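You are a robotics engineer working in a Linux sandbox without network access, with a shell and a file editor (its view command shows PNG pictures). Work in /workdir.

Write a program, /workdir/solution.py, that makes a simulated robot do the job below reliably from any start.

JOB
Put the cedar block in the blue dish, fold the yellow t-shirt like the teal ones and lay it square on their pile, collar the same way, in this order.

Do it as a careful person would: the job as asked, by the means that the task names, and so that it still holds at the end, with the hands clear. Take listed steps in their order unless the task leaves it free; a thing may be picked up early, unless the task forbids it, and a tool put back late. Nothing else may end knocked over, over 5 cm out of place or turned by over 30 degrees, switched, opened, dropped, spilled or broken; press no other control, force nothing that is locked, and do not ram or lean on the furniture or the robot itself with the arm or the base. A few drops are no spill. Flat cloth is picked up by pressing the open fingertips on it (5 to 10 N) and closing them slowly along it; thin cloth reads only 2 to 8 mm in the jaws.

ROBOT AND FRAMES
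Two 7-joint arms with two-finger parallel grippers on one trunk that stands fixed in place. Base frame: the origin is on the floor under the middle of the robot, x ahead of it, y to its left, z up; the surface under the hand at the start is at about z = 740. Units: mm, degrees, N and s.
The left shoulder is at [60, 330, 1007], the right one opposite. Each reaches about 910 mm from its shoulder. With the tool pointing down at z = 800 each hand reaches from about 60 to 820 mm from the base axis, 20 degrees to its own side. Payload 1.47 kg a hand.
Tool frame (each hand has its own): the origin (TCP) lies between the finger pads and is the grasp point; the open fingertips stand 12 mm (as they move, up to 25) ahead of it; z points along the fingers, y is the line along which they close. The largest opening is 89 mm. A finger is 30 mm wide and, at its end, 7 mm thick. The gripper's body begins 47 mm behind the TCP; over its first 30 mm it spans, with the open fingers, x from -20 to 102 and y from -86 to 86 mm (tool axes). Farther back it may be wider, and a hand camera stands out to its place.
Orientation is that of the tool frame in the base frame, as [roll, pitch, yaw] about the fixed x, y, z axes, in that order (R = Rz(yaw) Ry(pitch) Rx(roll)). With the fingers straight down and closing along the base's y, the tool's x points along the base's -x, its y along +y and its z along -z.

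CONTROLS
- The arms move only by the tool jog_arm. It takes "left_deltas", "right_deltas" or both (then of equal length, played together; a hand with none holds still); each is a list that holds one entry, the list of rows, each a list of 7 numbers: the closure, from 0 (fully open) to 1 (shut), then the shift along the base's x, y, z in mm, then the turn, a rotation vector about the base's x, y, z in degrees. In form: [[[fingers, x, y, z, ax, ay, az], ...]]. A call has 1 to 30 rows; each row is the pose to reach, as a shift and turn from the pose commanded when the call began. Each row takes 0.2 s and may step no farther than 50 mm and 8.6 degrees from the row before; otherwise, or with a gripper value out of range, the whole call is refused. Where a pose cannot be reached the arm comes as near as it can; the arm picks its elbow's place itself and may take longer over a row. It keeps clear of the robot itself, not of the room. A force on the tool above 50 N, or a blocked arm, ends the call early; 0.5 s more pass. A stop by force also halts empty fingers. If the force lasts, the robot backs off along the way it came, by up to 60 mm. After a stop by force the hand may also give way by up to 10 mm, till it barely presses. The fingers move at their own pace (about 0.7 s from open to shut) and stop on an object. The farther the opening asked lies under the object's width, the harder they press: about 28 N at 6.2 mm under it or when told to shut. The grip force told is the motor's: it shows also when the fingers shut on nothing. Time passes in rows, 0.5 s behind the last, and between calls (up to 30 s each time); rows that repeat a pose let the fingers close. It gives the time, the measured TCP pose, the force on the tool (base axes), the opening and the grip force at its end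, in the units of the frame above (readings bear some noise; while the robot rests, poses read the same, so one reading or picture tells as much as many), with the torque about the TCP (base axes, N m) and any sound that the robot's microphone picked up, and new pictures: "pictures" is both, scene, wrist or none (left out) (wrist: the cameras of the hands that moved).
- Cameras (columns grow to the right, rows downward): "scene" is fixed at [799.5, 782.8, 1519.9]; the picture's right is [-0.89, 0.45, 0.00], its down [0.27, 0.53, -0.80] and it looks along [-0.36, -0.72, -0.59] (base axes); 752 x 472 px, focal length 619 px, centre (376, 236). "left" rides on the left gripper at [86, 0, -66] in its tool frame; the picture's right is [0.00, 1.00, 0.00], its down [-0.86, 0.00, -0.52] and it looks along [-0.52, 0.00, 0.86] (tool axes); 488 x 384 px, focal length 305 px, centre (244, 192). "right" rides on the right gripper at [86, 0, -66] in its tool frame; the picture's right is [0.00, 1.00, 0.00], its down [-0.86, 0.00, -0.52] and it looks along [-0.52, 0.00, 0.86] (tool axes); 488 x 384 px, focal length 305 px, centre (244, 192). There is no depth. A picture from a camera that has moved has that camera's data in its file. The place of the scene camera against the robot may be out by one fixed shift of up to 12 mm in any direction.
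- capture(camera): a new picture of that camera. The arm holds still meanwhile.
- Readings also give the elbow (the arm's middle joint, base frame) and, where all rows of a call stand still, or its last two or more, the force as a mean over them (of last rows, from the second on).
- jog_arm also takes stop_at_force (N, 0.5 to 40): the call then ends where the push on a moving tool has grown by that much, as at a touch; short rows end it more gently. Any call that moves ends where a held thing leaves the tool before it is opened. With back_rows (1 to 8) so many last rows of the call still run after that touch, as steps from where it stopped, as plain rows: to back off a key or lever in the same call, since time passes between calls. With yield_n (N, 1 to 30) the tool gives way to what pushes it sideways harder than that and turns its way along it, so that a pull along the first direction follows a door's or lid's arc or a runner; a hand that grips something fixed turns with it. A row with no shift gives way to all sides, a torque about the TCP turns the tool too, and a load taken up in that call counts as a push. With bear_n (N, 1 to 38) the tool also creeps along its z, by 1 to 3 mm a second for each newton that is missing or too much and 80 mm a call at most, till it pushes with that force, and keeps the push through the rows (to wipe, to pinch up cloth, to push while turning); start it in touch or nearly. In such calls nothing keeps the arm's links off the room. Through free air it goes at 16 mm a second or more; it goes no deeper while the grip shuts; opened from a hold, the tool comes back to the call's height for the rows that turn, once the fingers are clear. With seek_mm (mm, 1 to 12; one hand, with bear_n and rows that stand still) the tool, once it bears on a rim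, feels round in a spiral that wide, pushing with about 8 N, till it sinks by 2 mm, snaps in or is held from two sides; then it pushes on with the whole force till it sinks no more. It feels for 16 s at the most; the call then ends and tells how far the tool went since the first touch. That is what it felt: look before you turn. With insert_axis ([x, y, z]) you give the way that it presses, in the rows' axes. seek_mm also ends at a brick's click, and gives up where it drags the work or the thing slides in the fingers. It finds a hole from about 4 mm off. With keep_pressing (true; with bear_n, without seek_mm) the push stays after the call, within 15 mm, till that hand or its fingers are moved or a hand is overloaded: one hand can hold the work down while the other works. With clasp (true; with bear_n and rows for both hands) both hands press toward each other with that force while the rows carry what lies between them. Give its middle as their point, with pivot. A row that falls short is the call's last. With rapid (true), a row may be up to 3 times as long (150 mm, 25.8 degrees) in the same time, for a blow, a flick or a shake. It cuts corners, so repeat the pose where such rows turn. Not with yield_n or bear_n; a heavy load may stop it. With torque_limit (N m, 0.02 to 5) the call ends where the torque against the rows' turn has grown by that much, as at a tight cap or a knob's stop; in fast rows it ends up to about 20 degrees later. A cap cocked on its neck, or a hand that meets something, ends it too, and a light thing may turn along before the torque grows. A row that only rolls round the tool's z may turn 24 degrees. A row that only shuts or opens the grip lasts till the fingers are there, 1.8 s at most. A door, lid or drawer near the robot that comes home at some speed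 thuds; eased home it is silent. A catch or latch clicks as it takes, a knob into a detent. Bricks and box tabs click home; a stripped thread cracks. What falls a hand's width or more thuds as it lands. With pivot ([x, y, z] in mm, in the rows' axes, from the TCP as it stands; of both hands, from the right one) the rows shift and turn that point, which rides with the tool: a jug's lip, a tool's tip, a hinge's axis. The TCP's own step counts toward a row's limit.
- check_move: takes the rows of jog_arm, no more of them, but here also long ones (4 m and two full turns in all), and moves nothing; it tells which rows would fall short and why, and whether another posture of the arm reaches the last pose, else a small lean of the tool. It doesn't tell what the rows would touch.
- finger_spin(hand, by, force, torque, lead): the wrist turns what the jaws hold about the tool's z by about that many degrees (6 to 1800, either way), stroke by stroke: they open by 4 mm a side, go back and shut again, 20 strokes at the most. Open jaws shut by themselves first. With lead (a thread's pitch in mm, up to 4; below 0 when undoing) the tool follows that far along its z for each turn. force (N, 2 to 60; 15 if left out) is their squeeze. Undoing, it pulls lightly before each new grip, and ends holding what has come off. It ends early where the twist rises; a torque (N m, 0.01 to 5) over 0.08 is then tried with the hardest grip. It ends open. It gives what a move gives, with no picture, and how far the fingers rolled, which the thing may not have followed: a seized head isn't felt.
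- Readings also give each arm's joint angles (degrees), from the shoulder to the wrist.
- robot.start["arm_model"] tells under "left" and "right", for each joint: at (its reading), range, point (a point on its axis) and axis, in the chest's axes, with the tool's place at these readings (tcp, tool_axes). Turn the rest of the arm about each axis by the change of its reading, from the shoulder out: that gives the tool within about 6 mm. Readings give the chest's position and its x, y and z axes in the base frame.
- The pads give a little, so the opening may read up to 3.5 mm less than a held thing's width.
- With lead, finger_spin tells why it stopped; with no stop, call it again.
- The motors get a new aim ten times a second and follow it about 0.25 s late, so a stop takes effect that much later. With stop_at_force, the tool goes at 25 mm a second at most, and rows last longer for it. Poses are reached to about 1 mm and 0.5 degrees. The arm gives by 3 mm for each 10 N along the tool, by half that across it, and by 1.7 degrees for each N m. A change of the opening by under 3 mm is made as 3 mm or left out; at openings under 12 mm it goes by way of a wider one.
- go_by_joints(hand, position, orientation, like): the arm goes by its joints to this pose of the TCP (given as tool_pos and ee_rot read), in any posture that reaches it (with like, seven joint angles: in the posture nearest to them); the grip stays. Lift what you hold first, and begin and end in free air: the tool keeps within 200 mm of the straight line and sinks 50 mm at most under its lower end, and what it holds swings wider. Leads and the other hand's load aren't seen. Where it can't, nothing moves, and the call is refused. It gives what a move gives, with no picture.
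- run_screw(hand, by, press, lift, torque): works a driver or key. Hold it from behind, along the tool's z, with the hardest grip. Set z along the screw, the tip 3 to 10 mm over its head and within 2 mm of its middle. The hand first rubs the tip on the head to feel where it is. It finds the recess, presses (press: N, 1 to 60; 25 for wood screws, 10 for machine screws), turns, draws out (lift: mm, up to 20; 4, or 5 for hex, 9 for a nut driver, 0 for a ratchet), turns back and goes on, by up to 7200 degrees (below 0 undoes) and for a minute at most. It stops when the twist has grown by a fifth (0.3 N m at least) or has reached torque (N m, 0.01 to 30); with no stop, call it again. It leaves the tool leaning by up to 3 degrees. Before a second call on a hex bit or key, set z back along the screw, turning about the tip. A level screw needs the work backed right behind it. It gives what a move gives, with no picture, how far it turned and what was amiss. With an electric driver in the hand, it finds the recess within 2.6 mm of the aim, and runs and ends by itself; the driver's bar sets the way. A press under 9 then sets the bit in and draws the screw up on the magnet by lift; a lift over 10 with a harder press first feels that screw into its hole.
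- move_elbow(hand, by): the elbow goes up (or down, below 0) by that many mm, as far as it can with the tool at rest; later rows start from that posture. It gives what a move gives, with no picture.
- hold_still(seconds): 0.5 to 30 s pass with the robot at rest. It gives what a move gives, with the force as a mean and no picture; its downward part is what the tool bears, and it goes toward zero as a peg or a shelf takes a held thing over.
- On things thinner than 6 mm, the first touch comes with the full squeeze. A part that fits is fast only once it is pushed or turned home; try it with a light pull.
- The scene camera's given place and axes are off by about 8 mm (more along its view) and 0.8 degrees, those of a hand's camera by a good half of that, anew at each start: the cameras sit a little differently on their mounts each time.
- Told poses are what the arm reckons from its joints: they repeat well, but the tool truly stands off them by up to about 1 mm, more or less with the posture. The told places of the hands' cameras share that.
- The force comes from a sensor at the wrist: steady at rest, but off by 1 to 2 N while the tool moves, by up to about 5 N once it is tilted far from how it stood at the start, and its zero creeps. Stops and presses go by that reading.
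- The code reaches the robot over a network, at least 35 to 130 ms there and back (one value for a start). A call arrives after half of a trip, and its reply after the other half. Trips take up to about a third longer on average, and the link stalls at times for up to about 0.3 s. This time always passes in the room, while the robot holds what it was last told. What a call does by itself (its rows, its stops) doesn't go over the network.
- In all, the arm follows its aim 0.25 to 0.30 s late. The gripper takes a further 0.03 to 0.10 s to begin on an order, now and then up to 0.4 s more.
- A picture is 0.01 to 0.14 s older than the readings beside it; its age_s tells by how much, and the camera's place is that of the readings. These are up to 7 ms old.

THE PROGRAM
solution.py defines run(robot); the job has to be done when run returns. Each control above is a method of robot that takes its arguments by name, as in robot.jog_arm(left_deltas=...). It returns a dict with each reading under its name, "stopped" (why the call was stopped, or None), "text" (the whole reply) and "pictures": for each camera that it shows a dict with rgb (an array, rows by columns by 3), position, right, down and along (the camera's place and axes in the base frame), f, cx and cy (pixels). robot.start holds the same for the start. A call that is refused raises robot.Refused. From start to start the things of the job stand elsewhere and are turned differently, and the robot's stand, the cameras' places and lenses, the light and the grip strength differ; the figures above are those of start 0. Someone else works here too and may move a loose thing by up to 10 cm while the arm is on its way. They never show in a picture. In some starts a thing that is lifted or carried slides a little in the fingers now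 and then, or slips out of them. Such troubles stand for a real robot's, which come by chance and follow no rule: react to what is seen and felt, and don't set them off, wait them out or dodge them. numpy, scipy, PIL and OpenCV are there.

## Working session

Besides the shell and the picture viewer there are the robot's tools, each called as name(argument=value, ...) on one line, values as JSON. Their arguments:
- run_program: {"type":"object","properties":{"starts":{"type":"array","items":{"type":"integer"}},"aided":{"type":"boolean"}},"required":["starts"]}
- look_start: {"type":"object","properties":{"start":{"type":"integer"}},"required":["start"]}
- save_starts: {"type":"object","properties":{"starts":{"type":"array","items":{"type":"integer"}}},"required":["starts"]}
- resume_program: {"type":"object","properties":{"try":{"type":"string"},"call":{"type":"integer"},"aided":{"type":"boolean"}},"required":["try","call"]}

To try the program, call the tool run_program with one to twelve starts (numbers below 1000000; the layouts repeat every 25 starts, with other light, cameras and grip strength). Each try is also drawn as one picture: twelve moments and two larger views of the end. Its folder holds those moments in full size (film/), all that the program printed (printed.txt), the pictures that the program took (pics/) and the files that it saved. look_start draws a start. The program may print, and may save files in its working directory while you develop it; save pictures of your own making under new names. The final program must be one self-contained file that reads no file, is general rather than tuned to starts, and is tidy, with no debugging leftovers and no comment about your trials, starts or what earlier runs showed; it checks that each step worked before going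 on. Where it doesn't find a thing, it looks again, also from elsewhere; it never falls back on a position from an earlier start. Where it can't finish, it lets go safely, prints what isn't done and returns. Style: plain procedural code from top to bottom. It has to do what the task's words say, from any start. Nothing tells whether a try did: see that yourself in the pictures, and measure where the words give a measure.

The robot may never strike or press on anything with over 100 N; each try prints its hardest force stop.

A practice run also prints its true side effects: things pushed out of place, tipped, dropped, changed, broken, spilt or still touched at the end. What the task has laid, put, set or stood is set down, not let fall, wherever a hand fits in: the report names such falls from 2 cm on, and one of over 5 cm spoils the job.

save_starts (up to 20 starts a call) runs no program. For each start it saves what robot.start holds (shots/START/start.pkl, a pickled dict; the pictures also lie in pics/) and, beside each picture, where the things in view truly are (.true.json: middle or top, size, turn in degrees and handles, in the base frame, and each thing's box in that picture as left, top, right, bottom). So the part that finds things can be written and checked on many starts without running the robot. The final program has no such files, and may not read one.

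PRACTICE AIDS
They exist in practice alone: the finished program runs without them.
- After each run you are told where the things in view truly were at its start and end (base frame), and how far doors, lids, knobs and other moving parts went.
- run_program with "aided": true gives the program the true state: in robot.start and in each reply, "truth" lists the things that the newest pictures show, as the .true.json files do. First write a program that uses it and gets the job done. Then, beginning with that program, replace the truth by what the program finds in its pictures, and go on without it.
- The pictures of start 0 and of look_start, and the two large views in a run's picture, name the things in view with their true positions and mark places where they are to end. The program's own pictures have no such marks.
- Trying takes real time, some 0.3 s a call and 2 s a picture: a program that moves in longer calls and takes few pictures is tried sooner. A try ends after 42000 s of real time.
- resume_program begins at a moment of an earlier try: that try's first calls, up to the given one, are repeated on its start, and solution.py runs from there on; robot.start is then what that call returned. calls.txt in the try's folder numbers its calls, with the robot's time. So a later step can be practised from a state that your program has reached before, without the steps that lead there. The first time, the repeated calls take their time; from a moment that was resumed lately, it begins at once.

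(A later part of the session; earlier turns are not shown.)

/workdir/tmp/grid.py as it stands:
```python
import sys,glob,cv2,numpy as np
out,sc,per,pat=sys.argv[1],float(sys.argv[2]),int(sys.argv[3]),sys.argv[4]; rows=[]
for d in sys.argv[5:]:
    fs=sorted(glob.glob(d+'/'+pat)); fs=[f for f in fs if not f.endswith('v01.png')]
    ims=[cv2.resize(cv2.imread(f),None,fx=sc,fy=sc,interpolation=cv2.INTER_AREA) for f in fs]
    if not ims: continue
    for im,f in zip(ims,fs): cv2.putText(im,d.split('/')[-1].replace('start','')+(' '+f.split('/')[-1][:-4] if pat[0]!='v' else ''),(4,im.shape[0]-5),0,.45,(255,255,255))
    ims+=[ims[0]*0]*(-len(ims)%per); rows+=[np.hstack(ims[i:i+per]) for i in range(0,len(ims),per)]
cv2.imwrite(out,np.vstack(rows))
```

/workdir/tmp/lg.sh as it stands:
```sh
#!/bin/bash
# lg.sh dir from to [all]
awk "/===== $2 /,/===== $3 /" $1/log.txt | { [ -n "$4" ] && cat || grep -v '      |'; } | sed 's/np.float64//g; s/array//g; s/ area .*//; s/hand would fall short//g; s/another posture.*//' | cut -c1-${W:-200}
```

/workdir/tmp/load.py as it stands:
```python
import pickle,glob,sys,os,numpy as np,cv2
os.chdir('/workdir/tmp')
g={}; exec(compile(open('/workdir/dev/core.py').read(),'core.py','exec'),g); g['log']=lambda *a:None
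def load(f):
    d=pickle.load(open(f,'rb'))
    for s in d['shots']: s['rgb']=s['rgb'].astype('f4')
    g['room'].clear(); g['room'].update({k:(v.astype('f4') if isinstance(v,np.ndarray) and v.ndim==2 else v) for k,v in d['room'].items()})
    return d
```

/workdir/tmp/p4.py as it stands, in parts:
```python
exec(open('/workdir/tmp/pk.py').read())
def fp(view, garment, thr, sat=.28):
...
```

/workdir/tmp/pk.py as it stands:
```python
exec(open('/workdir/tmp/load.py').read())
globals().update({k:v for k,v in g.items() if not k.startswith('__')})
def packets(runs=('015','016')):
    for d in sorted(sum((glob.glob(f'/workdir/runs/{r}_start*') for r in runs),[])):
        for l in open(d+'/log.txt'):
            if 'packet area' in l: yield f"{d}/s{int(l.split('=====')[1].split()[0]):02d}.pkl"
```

```bash
cd /workdir; python3 tmp/grid.py tmp/a.png 0.8 6 'v[012]*.png' runs/016_start101; W=170 tmp/lg.sh runs/016_start101 11 20 | cut -c1-170 | grep -v "check\|print\| pile" | head -70
```

```text
344.4 ===== 11 ['heap', 'strand', 'diagonal', 'hem', 'strand', 'diagonal', 'shoulder', 'halved', 'halved', 'piled']
350.6 pinch {'right': (([424.,  95.]), -21, (0.))}
363.7 plan 5.26 [ 400. -120.] -60 1 606.67
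380.3 ===== 12 ['heap', 'strand', 'diagonal', 'hem', 'strand', 'diagonal', 'shoulder', 'halved', 'halved', 'piled', 'strand']
380.3 strand (([ 370., -160.]), (174.25975711461712), np.float32(0.5931941)) (([ 554., -430.]), (-71.7983803221721), np.float32(0.6976025)) 326.74
386.3 pinch {'right': (([ 547., -409.]), -74, (0.))}
400.6 plan 5.4 [ 400. -120.] -50 1 568.33
416.2 ===== 13 ['heap', 'strand', 'diagonal', 'hem', 'strand', 'diagonal', 'shoulder', 'halved', 'halved', 'piled', 'strand', 'strand']
416.2 strand (([ 338., -106.]), (170.58113596646842), np.float32(0.7927301)) (([ 690., -490.]), (-73.47837484981041), np.float32(0.68213457)) 520.92
422.6 diagonal cost 79 drop 320 [([  65., -136.]), ([453., 153.])] ((6.543469512752123), ([ 680., -360.]), 30, -1, (390.0))
422.6 diagonal cost 80 drop 320 [([  65., -136.]), ([453., 153.])] ((7.488492094006458), ([ 660., -380.]), 20, -1, (345.0))
422.6 pinch {'left': (([ 360., -110.]), -46, (0.)), 'right': (([ 684., -469.]), -48, (0.))}
432.8 plan 7.49 [ 660. -380.] 20 -1 345.0
438.1 taut 483 529 529 False
449.3 ===== 14 ['heap', 'strand', 'diagonal', 'hem', 'strand', 'diagonal', 'shoulder', 'halved', 'halved', 'piled', 'strand', 'strand', 'diagonal']
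455.2 pinch {'right': (([ 555., -130.]), -48, (0.))}
477.1 plan 5.4 [ 400. -120.] -50 1 568.33
491.7 ===== 15 ['heap', 'strand', 'diagonal', 'hem', 'strand', 'diagonal', 'shoulder', 'halved', 'halved', 'piled', 'strand', 'strand', 'diagonal', 'strand']
491.7 strand (([ 354., -108.]), (153.43152674925275), np.float32(0.76875484)) (([ 736., -508.]), (-34.558624166941144), np.float32(0.70533645)) 553.1
497.9 diagonal cost 37 drop 320 [([  65., -136.]), ([453., 153.])] ((7.932790600935677), ([ 680., -360.]), 30, -1, (390.0))
497.9 diagonal cost 37 drop 320 [([  65., -136.]), ([453., 153.])] ((8.151448138458086), ([ 660., -380.]), 20, -1, (345.0))
497.9 pinch {'left': (([ 374., -118.]), -50, (0.)), 'right': (([ 718., -496.]), -49, (0.))}
509.1 plan 8.15 [ 660. -380.] 20 -1 345.0
515.4 taut 510 555 556 False
525.7 ===== 16 ['heap', 'strand', 'diagonal', 'hem', 'strand', 'diagonal', 'shoulder', 'halved', 'halved', 'piled', 'strand', 'strand', 'diagonal', 'strand', 'diagonal']
525.7 apex [ 474. -476.] 207 {1: (1468.0), -1: (20.0)}
530.1 pinch {'right': (([ 561., -133.]), -44, (0.))}
543.5 plan 5.4 [ 400. -120.] -50 1 568.33
557.5 ===== 17 ['heap', 'strand', 'diagonal', 'hem', 'strand', 'diagonal', 'shoulder', 'halved', 'halved', 'piled', 'strand', 'strand', 'diagonal', 'strand', 'diagonal', 
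557.5 strand (([ 374., -110.]), (144.72772106297256), np.float32(0.76566124)) (([ 754., -514.]), (-33.08857143255038), np.float32(0.7099768)) 554.63
563.0 diagonal cost 10 drop 320 [([  65., -136.]), ([453., 153.])] ((7.960940933392417), ([ 680., -360.]), 30, -1, (390.0))
563.0 diagonal cost 10 drop 320 [([  65., -136.]), ([453., 153.])] ((8.218497792140003), ([ 660., -380.]), 20, -1, (345.0))
563.0 pinch {'left': (([ 392., -123.]), -49, (0.)), 'right': (([ 736., -502.]), -49, (0.))}
569.6 plan 8.22 [ 660. -380.] 20 -1 345.0
575.2 taut 511 556 557 False
585.5 ===== 18 ['heap', 'strand', 'diagonal', 'hem', 'strand', 'diagonal', 'shoulder', 'halved', 'halved', 'piled', 'strand', 'strand', 'diagonal', 'strand', 'diagonal', 
585.5 apex [ 486. -474.] 195 {1: (840.0), -1: (36.0)}
591.3 pinch {'right': (([ 556., -132.]), -38, (0.))}
611.8 plan 5.4 [ 400. -120.] -50 1 568.33
625.7 ===== 19 ['heap', 'strand', 'diagonal', 'hem', 'strand', 'diagonal', 'shoulder', 'halved', 'halved', 'piled', 'strand', 'strand', 'diagonal', 'strand', 'diagonal', 
625.7 strand (([ 368., -118.]), (148.41330757705995), np.float32(0.76643467)) (([ 838., -476.]), (-30.151748135737204), np.float32(0.7424594)) 590.82
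630.8 diagonal cost 19 drop 320 [([  65., -136.]), ([453., 153.])] ((9.444737444453855), ([ 400., -400.]), 0, 1, (345.0))
630.8 pinch {'left': (([ 387., -130.]), -40, (0.)), 'right': (([ 819., -465.]), -35, (20.))}
636.7 plan 9.44 [ 400. -400.] 0 1 345.0
642.5 taut 549 590 592 False
657.0 ===== 20 ['heap', 'strand', 'diagonal', 'hem', 'strand', 'diagonal', 'shoulder', 'halved', 'halved', 'piled', 'strand', 'strand', 'diagonal', 'strand', 'diagonal', 
```

View /workdir/tmp/a.png

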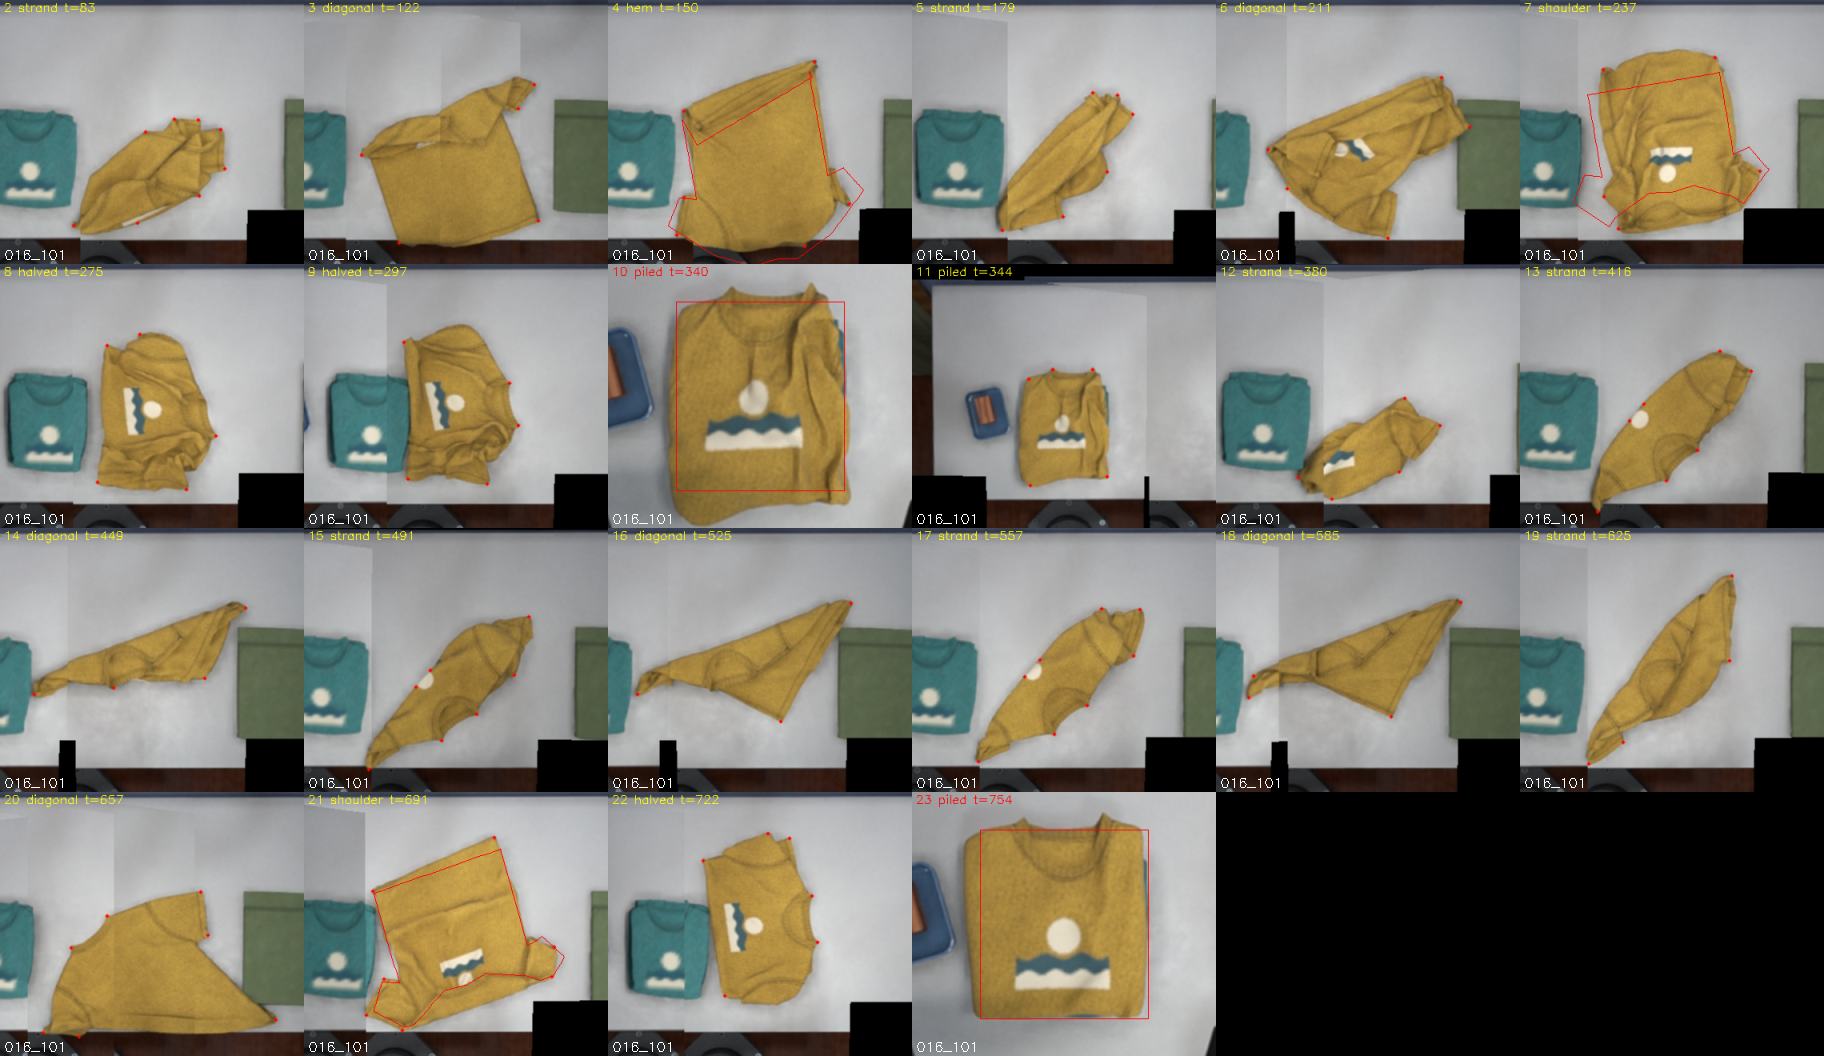

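```bash
cd /workdir; python3 tmp/grid.py tmp/a.png 0.7 7 'v[012]*.png' runs/016_start104;  python3 tmp/grid.py tmp/b.png 0.7 7 'v[012]*.png' runs/016_start100
```

```text
(no output)
```

View /workdir/tmp/a.png

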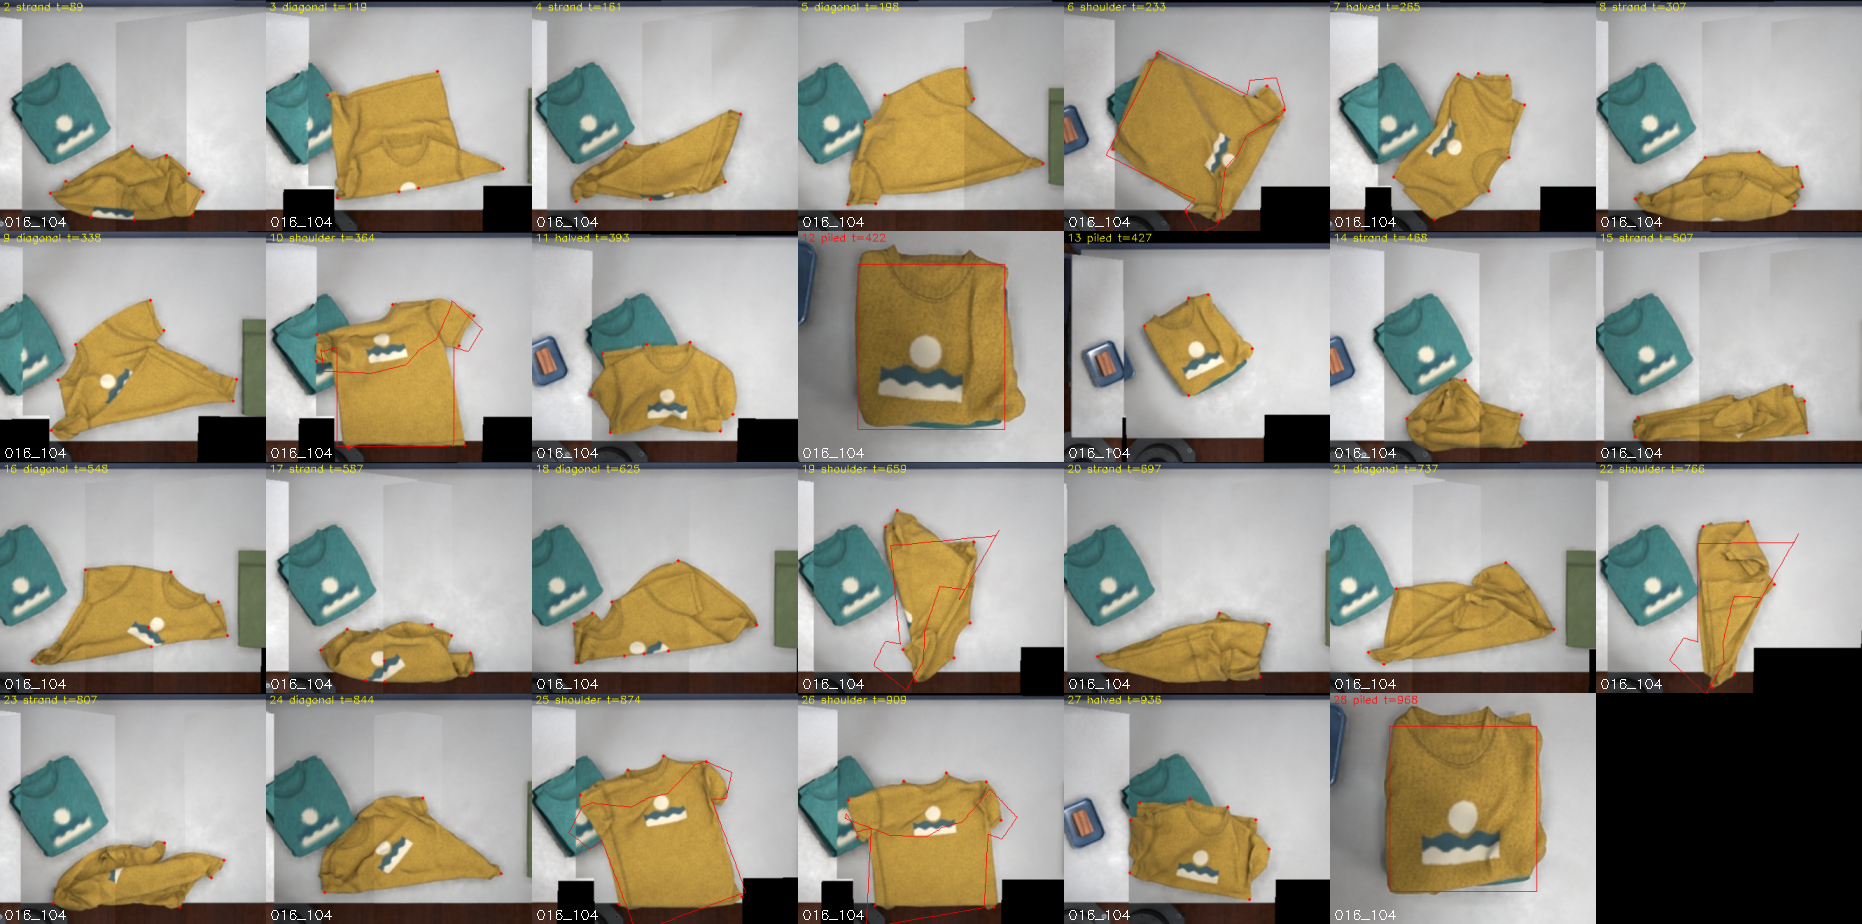

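View /workdir/tmp/b.png

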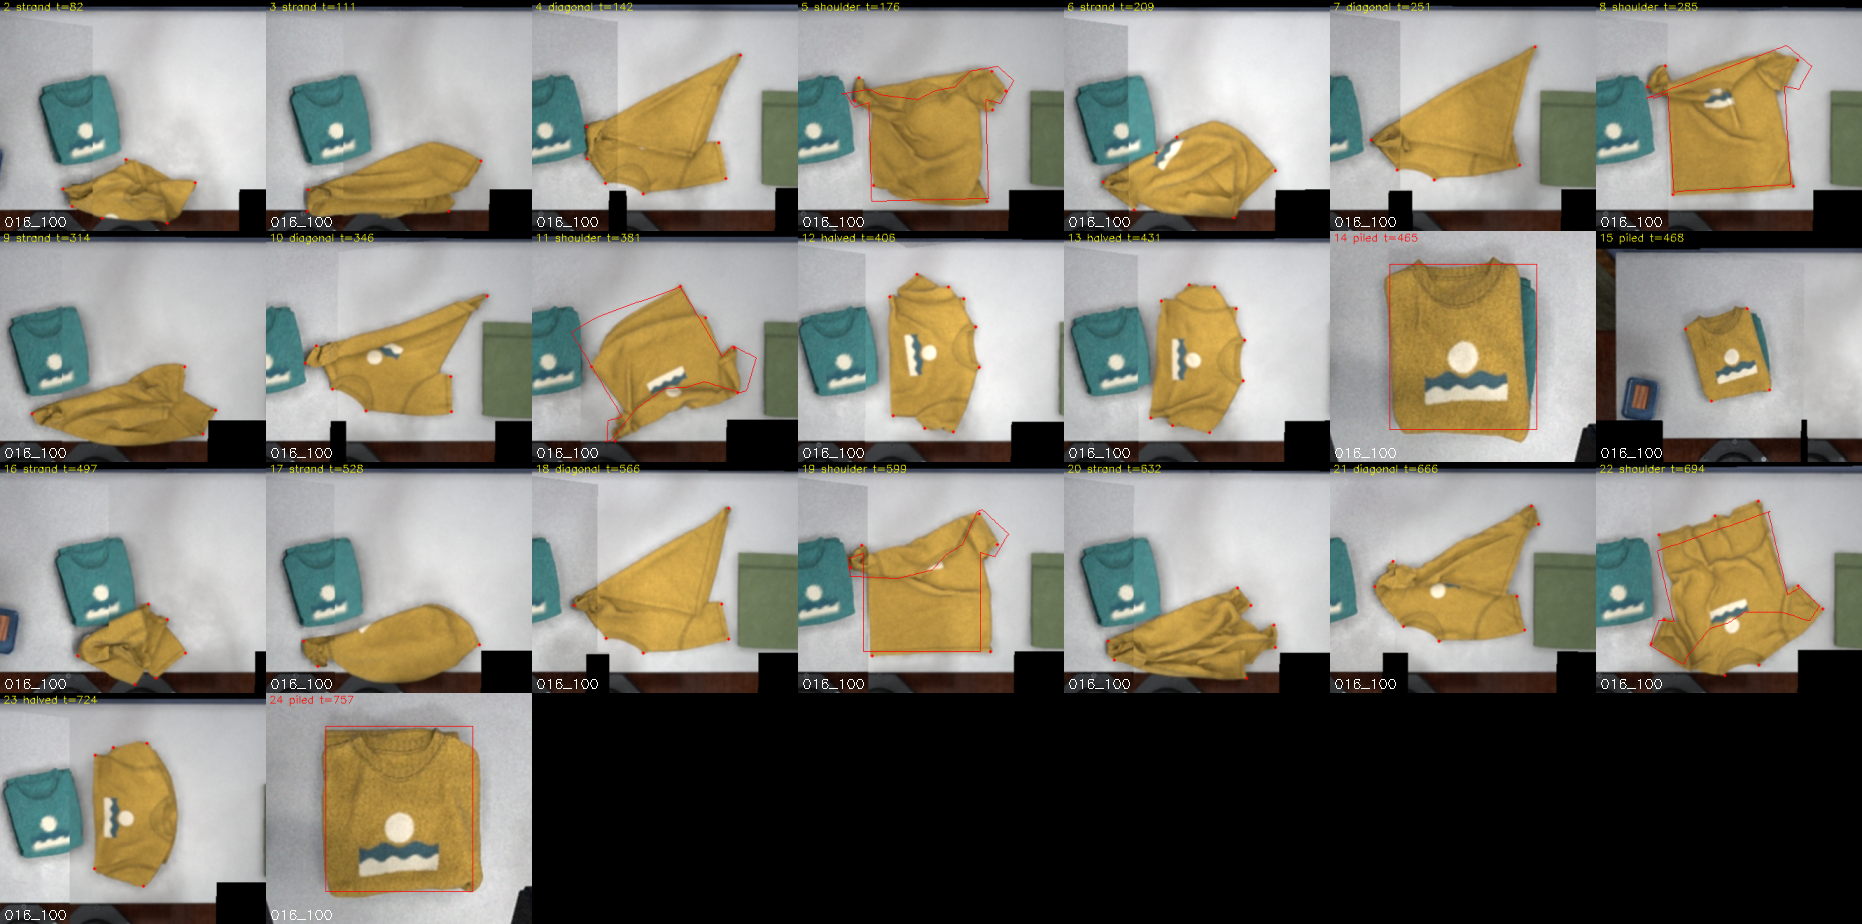

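```bash
cd /workdir; W=230 tmp/lg.sh runs/016_start102 7 8 all | cut -c1-250 | head -60; grep -c SHORT runs/016_start*/log.txt runs/015_start*/log.txt
```

```text
266.4 ===== 7 ['heap', 'strand', 'strand', 'diagonal', 'shoulder', 'hem', 'halved']
266.4 print [ 685. -150.] 159.4 sun [([54., -1.])] band [ 22. 117.] None
266.4 chest [1. 1. 1.]
266.4 halved 249.05 [np.True_, np.False_]
268.7       | l [449, 290, 1297] w88.9 f[0, 0, 0] q[-19, -35, 15, 105, 11, 74, -4] r [618, -379, 1041] w88.5 f[0, 0, -1] q[0, 8, -6, 98, 1, 64, -1]  W5328
270.4       | l [568, 92, 1038] w88.9 f[-1, 0, 0] q[-1, 9, 28, 98, -5, 64, 4] r [618, -380, 1040] w88.5 f[0, 0, 0] q[0, 8, -6, 98, 1, 64, -1]  W5332
270.4 drape way 22 1 ['left', 'right'] [ 56. 214.]
270.4 check 16 every row is in reach
270.4 check 16 left : row 6 (row 6: the arm is stretched; short by 38.0 mm and 123.0 degrees; 
270.4 check 16 left : row 6 (row 6: the arm is stretched; short by 41.0 mm and 132.0 degrees; 
270.4 check 16 left : row 6 (row 6: the arm is stretched; short by 42.0 mm and 138.0 degrees; 
270.4 pinch {'left': (([ 518., -196.]), -184, (0.)), 'right': (([ 665., -254.]), 142, 24)}
275.8       | l [518, -195, 770] w39.9 f[0, 0, 1] q[30, 66, 38, 56, -37, 68, -121] r [664, -253, 772] w40.3 f[-1, 1, 2] q[-9, 59, 19, 62, -1, 79, -138]  W5386
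277.7       | l [519, -201, 770] w4.9 f[1, 0, 6] q[32, 68, 37, 53, -37, 69, -121] r [661, -256, 773] w4.6 f[-1, 1, 6] q[-10, 58, 19, 64, 0, 78, -139]  W5521
281.9       | l [551, 32, 1159] w4.6 f[-1, 0, 0] q[-1, 53, 103, 46, -69, 121, -176] r [603, -99, 1163] w4.2 f[0, 0, -1] q[-2, 22, 22, 62, 15, 90, -72]  W5772
281.9 SHORT 16 of 30 303 time_s: 281.9
left_tool_pos: [550.9, 32.0, 1159.0]
left_ee_rot: [179.6, 1.9, 129.2]
left_contact_force: [-0.6, -0.4, 0.1]
left_wrist_torque: [0.01, -0.1, 0.06]
left_grip_width: 4.6
left_grasp_force: 27.8
left_joint angles: [-0.8, 53.1, 102.7, 45.6, -69.2, 121.3, -175.6]
left_elbow: [287.8, 281.8, 11
282.9       | l [553, 37, 1159] w4.6 f[-1, 0, 0] q[1, 60, 118, 46, -85, 128, -175] r [592, -79, 1163] w4.2 f[0, 1, -1] q[0, 18, 22, 69, 15, 85, -65]  W5830
282.9 SHORT 0 of 16 280 time_s: 282.9
left_tool_pos: [552.7, 36.8, 1158.7]
left_ee_rot: [179.2, 1.9, 128.5]
left_contact_force: [-0.7, -0.1, -0.1]
left_wrist_torque: [0.04, -0.11, 0.07]
left_grip_width: 4.6
left_grasp_force: 28.1
left_joint angles: [1.0, 59.8, 118.4, 46.5, -85.2, 128.2, -174.8]
left_elbow: [299.9, 280.0, 1
283.7       | l [554, 39, 1160] w4.6 f[-3, 5, 0] q[0, 62, 122, 48, -88, 129, -174] r [583, -62, 1166] w4.2 f[2, -5, -1] q[1, 14, 22, 74, 16, 79, -57]  W5889
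283.7 SHORT 0 of 15 260 time_s: 283.7
left_tool_pos: [554.2, 39.1, 1159.5]
left_ee_rot: [-180.0, 2.8, 128.3]
left_contact_force: [-2.9, 5.2, -0.2]
left_wrist_torque: [-0.62, -0.37, 0.15]
left_grip_width: 4.6
left_grasp_force: 28.2
left_joint angles: [0.5, 61.5, 122.1, 47.5, -87.6, 129.0, -174.5]
left_elbow: [304.0, 282.9, 
284.6       | l [556, 45, 1161] w4.6 f[-6, 15, 0] q[-3, 63, 124, 52, -86, 128, -172] r [578, -46, 1168] w4.2 f[6, -15, -1] q[3, 11, 22, 78, 16, 75, -49]  W5919
284.6 SHORT 0 of 14 244 time_s: 284.6
left_tool_pos: [555.9, 45.1, 1161.3]
left_ee_rot: [-179.2, 4.6, 129.0]
left_contact_force: [-5.8, 15.1, -0.2]
left_wrist_torque: [-1.58, -0.64, 0.36]
left_grip_width: 4.6
left_grasp_force: 27.8
left_joint angles: [-2.9, 63.0, 124.3, 51.6, -86.4, 127.8, -172.5]
left_elbow: [310.1, 299.1
285.5       | l [557, 52, 1163] w4.6 f[-8, 24, 0] q[-6, 64, 126, 55, -86, 127, -171] r [572, -30, 1170] w4.2 f[8, -24, -1] q[5, 9, 22, 81, 16, 71, -40]  W5951
285.5 SHORT 0 of 13 227 time_s: 285.5
left_tool_pos: [557.4, 52.5, 1163.0]
left_ee_rot: [-178.5, 6.2, 129.7]
left_contact_force: [-7.8, 24.3, 0.5]
left_wrist_torque: [-2.6, -0.87, 0.64]
runs/016_start100/log.txt:11
runs/016_start101/log.txt:0
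runs/016_start102/log.txt:46
runs/016_start103/log.txt:0
runs/016_start104/log.txt:2
runs/016_start105/log.txt:0
runs/016_start106/log.txt:4
runs/016_start107/log.txt:0
runs/016_start108/log.txt:0
runs/016_start109/log.txt:0
runs/016_start110/log.txt:2
runs/016_start111/log.txt:0
runs/015_start12/log.txt:0
runs/015_start13/log.txt:0
runs/015_start16/log.txt:1
runs/015_start2/log.txt:0
runs/015_start23/log.txt:0
runs/015_start4/log.txt:0
```

```bash
cd /workdir; for s in 100 104 106 110; do echo == $s; grep -n -E "^ *[0-9.]+ (SHORT|=====|plan|pinch|drape way)" runs/016_start$s/log.txt | cut -c1-110 | grep -B2 -A1 SHORT | cut -c1-120; done; grep -m1 -A14 SHORT runs/016_start100/log.txt | cut -c1-200
```

```text
== 100
137:214.7 pinch {'left': (array([437.,  32.]), -83, array(0.)), 'right': (array([ 475., -416.]), -82, array(0.
141:230.2 plan 8.58 [ 680. -380.] 30 -1 390.0
143:234.6 SHORT 14 of 17 30 time_s: 234.6
153:236.3 SHORT 0 of 2 27 time_s: 236.3
163:237.2 SHORT 0 of 1 27 time_s: 237.2
175:241.4 SHORT 0 of 15 500 time_s: 241.4
189:251.4 ===== 7 ['heap', 'strand', 'strand', 'diagonal', 'shoulder', 'strand', 'diagonal'] area 95016.0 [] w
--
374:534.6 pinch {'left': (array([436.,  54.]), -91, array(0.)), 'right': (array([ 443., -409.]), -82, array(0.
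378:545.2 plan 8.78 [ 680. -380.] 30 -1 390.0
380:549.7 SHORT 14 of 17 36 time_s: 549.7
390:551.4 SHORT 0 of 2 33 time_s: 551.4
400:552.2 SHORT 0 of 1 31 time_s: 552.2
410:554.2 SHORT 1 of 4 22 time_s: 554.2
421:555.0 SHORT 0 of 15 500 time_s: 555.0
435:566.1 ===== 18 ['heap', 'strand', 'strand', 'diagonal', 'shoulder', 'strand', 'diagonal', 'shoulder', 'str
--
480:639.1 pinch {'left': (array([411.,  23.]), -81, array(0.)), 'right': (array([ 475., -409.]), -81, array(0.
483:645.4 plan 8.69 [ 680. -380.] 30 -1 390.0
485:650.2 SHORT 14 of 17 15 time_s: 650.2
498:656.6 SHORT 0 of 15 498 time_s: 656.6
512:666.6 ===== 21 ['heap', 'strand', 'strand', 'diagonal', 'shoulder', 'strand', 'diagonal', 'shoulder', 'str
== 104
230:397.6 drape way 69 -1 ['right', 'left'] [ 74. 220.]
235:397.6 pinch {'right': (array([ 508., -439.]), 1, array(0.)), 'left': (array([ 361., -430.]), -33, array(40
242:415.8 SHORT 1 of 2 21 time_s: 415.8
256:422.5 ===== 12 packet area []
--
542:942.6 drape way 56 -1 ['right', 'left'] [ 74. 221.]
547:942.6 pinch {'right': (array([ 484., -434.]), -14, array(0.)), 'left': (array([ 340., -406.]), -29, array(
554:961.8 SHORT 0 of 2 42 time_s: 961.8
567:968.7 ===== 28 packet area []
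== 106
269:453.3 ===== 14 ['heap', 'strand', 'diagonal', 'hem', 'shoulder', 'halved', 'piled', 'strand', 'strand', 's
279:461.6 pinch {'left': (array([ 586., -307.]), -45, array(34.)), 'right': (array([376., -93.]), 57, 30)}
283:469.0 SHORT 2 of 4 45 time_s: 469.0
292:469.0 pinch {'right': (array([ 384., -101.]), 57, 30)}
294:469.8 SHORT 3 of 5 23 time_s: 469.8
305:473.4 plan 31.12 [ 340. -100.] 0 1 330.33
310:489.1 SHORT 12 of 23 213 time_s: 489.1
320:490.7 SHORT 0 of 10 206 time_s: 490.7
331:490.7 ===== 15 ['heap', 'strand', 'diagonal', 'hem', 'shoulder', 'halved', 'piled', 'strand', 'strand', 's
== 110
235:380.2 pinch {'left': (array([ 509., -309.]), -95, array(28.)), 'right': (array([ 369., -534.]), -118, arra
239:387.6 plan 19.38 [ 500. -460.] 80 1 495.94
244:400.3 SHORT 17 of 20 100 time_s: 400.3
255:403.9 SHORT 0 of 16 638 time_s: 403.9
267:407.5 ===== 13 ['heap', 'strand', 'strand', 'diagonal', 'shoulder', 'shoulder', 'halved', 'piled', 'strand
234.6 SHORT 14 of 17 30 time_s: 234.6
left_tool_pos: [243.1, -346.0, 1106.5]
left_ee_rot: [162.2, -18.6, -59.2]
left_contact_force: [0.1, -1.7, -0.3]
left_wrist_torque: [0.19, -0.02, -0.04]
left_grip_width: 6.8
left_grasp_force: 9.4
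left_joint angles: [48.1, 35.0, 38.3, 60.5, -10.0, 67.3, 16.4]
left_elbow: [171.1, 157.9, 1
236.3       | l [242, -349, 1108] w6.8 f[0, -2, 0] q[49, 36, 38, 59, -10, 68, 17] r [448, -773, 1123] w2.9 f[0, 0, 0] q[-39, 27, -24, 58, 23, 97, -1]  W5218
236.3 SHORT 0 of 2 27 time_s: 236.3
left_tool_pos: [241.7, -348.6, 1108.4]
left_ee_rot: [162.2, -18.6, -58.8]
left_contact_force: [0.0, -1.5, -0.2]
left_wrist_torque: [0.2, -0.04, -0.02]
```

```bash
cd /workdir; f(){ sed -n "$2,$3p" runs/016_start$1/log.txt | grep -E "^ *[0-9.]+ " | cut -c1-210; }; f 100 135 190; echo; f 110 232 268; echo; f 106 275 332; grep -n -i "fell short\|short" runs/016_start100/calls.txt | head -5; sed -n 1,5p runs/016_start100/calls.txt | cut -c1-200
```

```text
214.7 diagonal cost 9 drop 320 [array([  65., -136.]), array([453., 153.])] (np.float64(8.577223784327723), array([ 680., -380.]), 30, -1, np.float64(390.0))
214.7 check 10 every row is in reach
214.7 pinch {'left': (array([437.,  32.]), -83, array(0.)), 'right': (array([ 475., -416.]), -82, array(0.))}
219.1       | l [437, 32, 812] w40.0 f[0, -1, 0] q[9, 18, 30, 125, -14, 40, -35] r [475, -417, 768] w40.0 f[0, 0, 1] q[-5, 13, -6, 139, 4, 28, 67]  W4679
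223.0       | l [437, 31, 769] w40.0 f[0, 0, 2] q[11, 24, 27, 126, -19, 34, -32] r [475, -417, 768] w40.0 f[0, 0, 1] q[-5, 13, -6, 139, 4, 28, 67] stopped in row 16 (left hand): the force on the tool changed by
230.2       | l [437, 30, 770] w7.9 f[-1, -1, 6] q[11, 24, 27, 126, -19, 34, -31] r [477, -417, 767] w3.2 f[0, 0, 6] q[-6, 14, -6, 138, 4, 28, 67]  W5038
230.2 plan 8.58 [ 680. -380.] 30 -1 390.0
234.6       | l [243, -346, 1106] w6.8 f[0, -2, 0] q[48, 35, 38, 60, -10, 67, 16] r [451, -770, 1121] w2.9 f[0, 0, 0] q[-38, 26, -24, 60, 22, 95, -1]  W5176
234.6 SHORT 14 of 17 30 time_s: 234.6
236.3       | l [242, -349, 1108] w6.8 f[0, -2, 0] q[49, 36, 38, 59, -10, 68, 17] r [448, -773, 1123] w2.9 f[0, 0, 0] q[-39, 27, -24, 58, 23, 97, -1]  W5218
236.3 SHORT 0 of 2 27 time_s: 236.3
237.2       | l [242, -349, 1108] w6.8 f[0, -2, 0] q[49, 36, 38, 59, -10, 68, 17] r [451, -772, 1124] w2.9 f[0, 0, 0] q[-39, 28, -24, 57, 23, 98, -1]  W5243
237.2 SHORT 0 of 1 27 time_s: 237.2
240.6       | l [214, -338, 1122] w6.8 f[2, -4, 0] q[54, 37, 37, 51, -11, 78, 22] r [468, -804, 1123] w2.9 f[-2, 2, 0] q[-77, 37, 46, 50, -15, 93, 15]  W5336
240.6 taut 449 526 528 False
241.4       | l [213, -338, 1122] w6.8 f[1, -3, -1] q[54, 37, 37, 51, -11, 78, 22] r [469, -806, 1095] w2.9 f[-2, 2, 0] q[-74, 41, 44, 47, -16, 96, 15]  W5382
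241.4 SHORT 0 of 15 500 time_s: 241.4
244.9       | l [552, -150, 823] w6.8 f[1, -3, 0] q[29, 62, 27, 49, -12, 75, -13] r [803, -609, 776] w2.9 f[-2, 1, 0] q[-38, 74, 37, 47, -31, 45, 41]  W5579
246.9       | l [559, -146, 892] w44.6 f[0, -1, 0] q[29, 58, 27, 45, -12, 82, -13] r [788, -610, 842] w44.6 f[-1, -1, 0] q[-42, 64, 38, 55, -29, 47, 42]  W5646
251.4       | l [446, 40, 1297] w88.9 f[0, -1, -1] q[11, -12, 30, 85, -16, 79, 42] r [447, -459, 1297] w88.9 f[-1, -1, 0] q[-139, 41, 146, 101, -26, 79, 4]  W5656
251.4 print [528.  -6.] -167.1 sun [array([-53.,  -2.])] band [ 24. 112.] None
251.4 pile (array([611.12789795,  13.22770085]), np.float64(12.906867977089718))
251.4 ===== 7 ['heap', 'strand', 'strand', 'diagonal', 'shoulder', 'strand', 'diagonal'] area 95016.0 [] wall 5657
251.4 apex [ 488. -556.] 254 {1: np.float64(8.0), -1: np.float64(16968.0)}

380.2 check 3 every row is in reach
380.2 hem cost 33 drop 453 [array([453., 153.]), array([ 453., -153.])] (np.float64(19.376998702627088), array([ 500., -460.]), 80, 1, np.float64(495.94025140770106))
380.2 check 13 every row is in reach
380.2 pinch {'left': (array([ 509., -309.]), -95, array(28.)), 'right': (array([ 369., -534.]), -118, array(0.))}
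384.3       | l [509, -309, 771] w40.0 f[-1, -1, 0] q[34, 72, 35, 54, -16, 41, -44] r [368, -534, 784] w39.7 f[0, -1, 0] q[-22, 2, -12, 150, 1, 28, 84]  W11619
385.8       | l [509, -309, 771] w40.0 f[-1, -1, 0] q[34, 72, 35, 54, -16, 41, -43] r [369, -534, 777] w39.7 f[0, 0, 2] q[-22, 4, -11, 150, 2, 26, 84] stopped in row 5 (right hand): the force on the tool change
387.6       | l [501, -312, 770] w3.5 f[0, -2, 5] q[34, 71, 35, 56, -16, 39, -43] r [371, -535, 774] w6.7 f[-1, 0, 5] q[-22, 5, -11, 150, 3, 26, 83]  W11951
387.6 plan 19.38 [ 500. -460.] 80 1 495.94
392.8       | l [458, 62, 1251] w3.2 f[-1, -1, 0] q[0, -17, 26, 95, 10, 73, 48] r [702, -7, 1248] w4.8 f[-1, 0, 0] q[10, 30, 19, 50, 13, 63, 25]  W12452
394.9       | l [425, 67, 1258] w3.2 f[-1, 0, 0] q[1, -23, 25, 98, 12, 75, 47] r [738, -14, 1248] w4.8 f[-1, 0, 1] q[10, 34, 19, 46, 13, 58, 21]  W12642
394.9 taut 257 330 330 False
400.3       | l [352, -346, 845] w3.2 f[-1, -1, 0] q[44, 54, 41, 75, -66, 52, 126] r [671, -439, 829] w4.8 f[0, 0, 0] q[-14, 40, -4, 84, 30, 62, -26]  W13152
400.3 SHORT 17 of 20 100 time_s: 400.3
402.9       | l [338, -337, 910] w44.8 f[-1, 0, 0] q[42, 47, 44, 77, -61, 56, 123] r [669, -453, 896] w44.8 f[-1, 0, 0] q[-16, 36, -5, 79, 28, 71, -23]  W13312
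403.9       | l [337, -337, 918] w44.8 f[-1, -1, 0] q[43, 46, 44, 77, -60, 56, 123] r [669, -452, 927] w44.8 f[0, 0, 1] q[-16, 35, -5, 77, 27, 75, -21]  W13318
403.9 SHORT 0 of 16 638 time_s: 403.9
407.5       | l [395, 173, 1297] w88.3 f[-1, 0, 0] q[10, -35, 14, 105, -5, 78, 24] r [394, -237, 1297] w89.0 f[0, 0, 0] q[-5, -42, 14, 109, 4, 77, 8]  W13334
407.5 print [487. 127.] 153.8 sun [array([-54.,  -1.])] band [ 23. 113.] None
407.5 pile (array([562.94230014,  89.49128543]), np.float64(-26.19839228148726))
407.5 ===== 13 ['heap', 'strand', 'strand', 'diagonal', 'shoulder', 'shoulder', 'halved', 'piled', 'strand', 'strand', 'diagonal', 'hem'] area 99804.0 [] wall 13336
407.5 fit 0.81 [ 99. 171.] [ 115. -189.] 80

461.6 check 3 left hand would fall short: row 1 (row 1: the arm would meet the other arm; short by 143.0 mm and 10.0 degrees; another posture of the arm reaches the last pose)
461.6 check 3 every row is in reach
461.6 halved cost 51 drop 239 [array([233, 150]), array([ 233, -150])] (np.float64(31.117748473681903), array([ 340., -100.]), 0, 1, np.float64(330.3333333333333))
461.6 check 14 every row is in reach
461.6 pinch {'left': (array([ 586., -307.]), -45, array(34.)), 'right': (array([376., -93.]), 57, 30)}
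465.1       | l [583, -305, 772] w40.0 f[1, 1, 1] q[43, 72, 16, 51, -32, 26, 23] r [375, -94, 771] w40.5 f[-1, 0, 0] q[43, 7, 0, 149, 98, 8, -110]  W12581
466.9       | l [585, -309, 771] w4.8 f[0, 2, 6] q[43, 73, 16, 49, -32, 27, 22] r [392, -102, 770] w0.0 f[-2, 0, 6] q[41, 8, -2, 148, 95, 9, -110]  W12707
469.0       | l [585, -309, 771] w4.8 f[0, 2, 5] q[43, 73, 16, 49, -32, 27, 22] r [389, -108, 792] w45.1 f[-1, 0, 0] q[41, 2, -2, 152, 81, 10, -97]  W12891
469.0 SHORT 2 of 4 45 time_s: 469.0
469.0 pinch {'right': (array([ 384., -101.]), 57, 30)}
469.8       | l [585, -309, 771] w4.8 f[0, 2, 5] q[43, 73, 16, 49, -32, 27, 22] r [389, -108, 792] w40.0 f[-1, 0, -1] q[41, 2, -2, 152, 81, 10, -97]  W12964
469.8 SHORT 3 of 5 23 time_s: 469.8
471.5       | l [585, -309, 771] w4.8 f[0, 1, 5] q[43, 73, 16, 49, -32, 27, 22] r [383, -103, 771] w40.0 f[0, 0, 2] q[41, 8, 0, 149, 101, 8, -115]  W13109
473.4       | l [585, -309, 771] w4.8 f[0, 1, 5] q[43, 73, 16, 49, -32, 27, 22] r [400, -112, 771] w2.4 f[-2, 1, 5] q[39, 8, -2, 148, 97, 10, -114]  W13286
473.4 plan 31.12 [ 340. -100.] 0 1 330.33
479.4       | l [668, 52, 1037] w2.0 f[0, 1, 0] q[22, 40, 6, 50, -4, 85, 117] r [659, -241, 1040] w2.4 f[-1, 1, -1] q[-16, 31, 37, 68, -18, 86, -175]  W13570
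482.9       | l [340, 49, 781] w2.0 f[1, 0, 0] q[28, 7, 16, 144, -3, 28, 139] r [330, -239, 781] w2.4 f[-1, 0, -1] q[-98, 21, 110, 160, -34, 37, -150]  W13685
485.0       | l [340, 49, 850] w44.9 f[0, 0, 0] q[28, -4, 17, 142, 2, 41, 134] r [332, -238, 852] w45.1 f[-1, 0, -1] q[-108, 35, 125, 156, -34, 57, -148]  W13732
489.1       | l [372, 192, 1122] w88.9 f[1, 1, 0] q[30, -37, 3, 129, -15, 76, 77] r [366, -169, 1105] w88.9 f[-1, 0, 0] q[-18, 82, 143, 112, -70, 156, -175]  W13745
489.1 SHORT 12 of 23 213 time_s: 489.1
490.7       | l [375, 204, 1140] w88.9 f[1, 1, 0] q[30, -38, 2, 127, -16, 77, 72] r [366, -168, 1105] w88.9 f[-1, 0, 0] q[-18, 82, 143, 112, -70, 156, -175]  W13750
490.7 SHORT 0 of 10 206 time_s: 490.7
490.7 print [500. 249.] 163.7 sun [array([-53.,   0.])] band [ 24. 112.] None
490.7 pile (array([581.97434629, 225.44642955]), np.float64(-16.2969109648285))
490.7 ===== 15 ['heap', 'strand', 'diagonal', 'hem', 'shoulder', 'halved', 'piled', 'strand', 'strand', 'strand', 'diagonal', 'hem', 'shoulder', 'halved'] area 86424.0 [] wall 13752
490.7 print [394. -90.] 173.4 sun [array([-55.,  -4.])] band [ 24. 109.] None
1 3.4 s go_by_joints
2 6.9 s go_by_joints
3 9.1 s jog_arm
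4 11.9 s jog_arm
5 14.4 s jog_arm
```

```bash
cd /workdir; cat > tmp/p7.py <<'EOF'
exec(open('/workdir/tmp/pk.py').read())
ims=[]
for f in packets():
    im=cv2.imread(f.replace('/s0','/v0').replace('/s1','/v1').replace('/s2','/v2').replace('.pkl','.png'))
    im=im[15:-15,45:-45].copy(); cv2.putText(im,f[14:-4].replace('start',''),(4,295),0,.5,(255,0,0)); ims.append(im)
while len(ims)%7: ims.append(ims[0]*0)
cv2.imwrite('/workdir/tmp/a.png',np.vstack([np.hstack(ims[i:i+7]) for i in range(0,len(ims),7)]))
EOF
python3 tmp/p7.py
```

```text
(no output)
```

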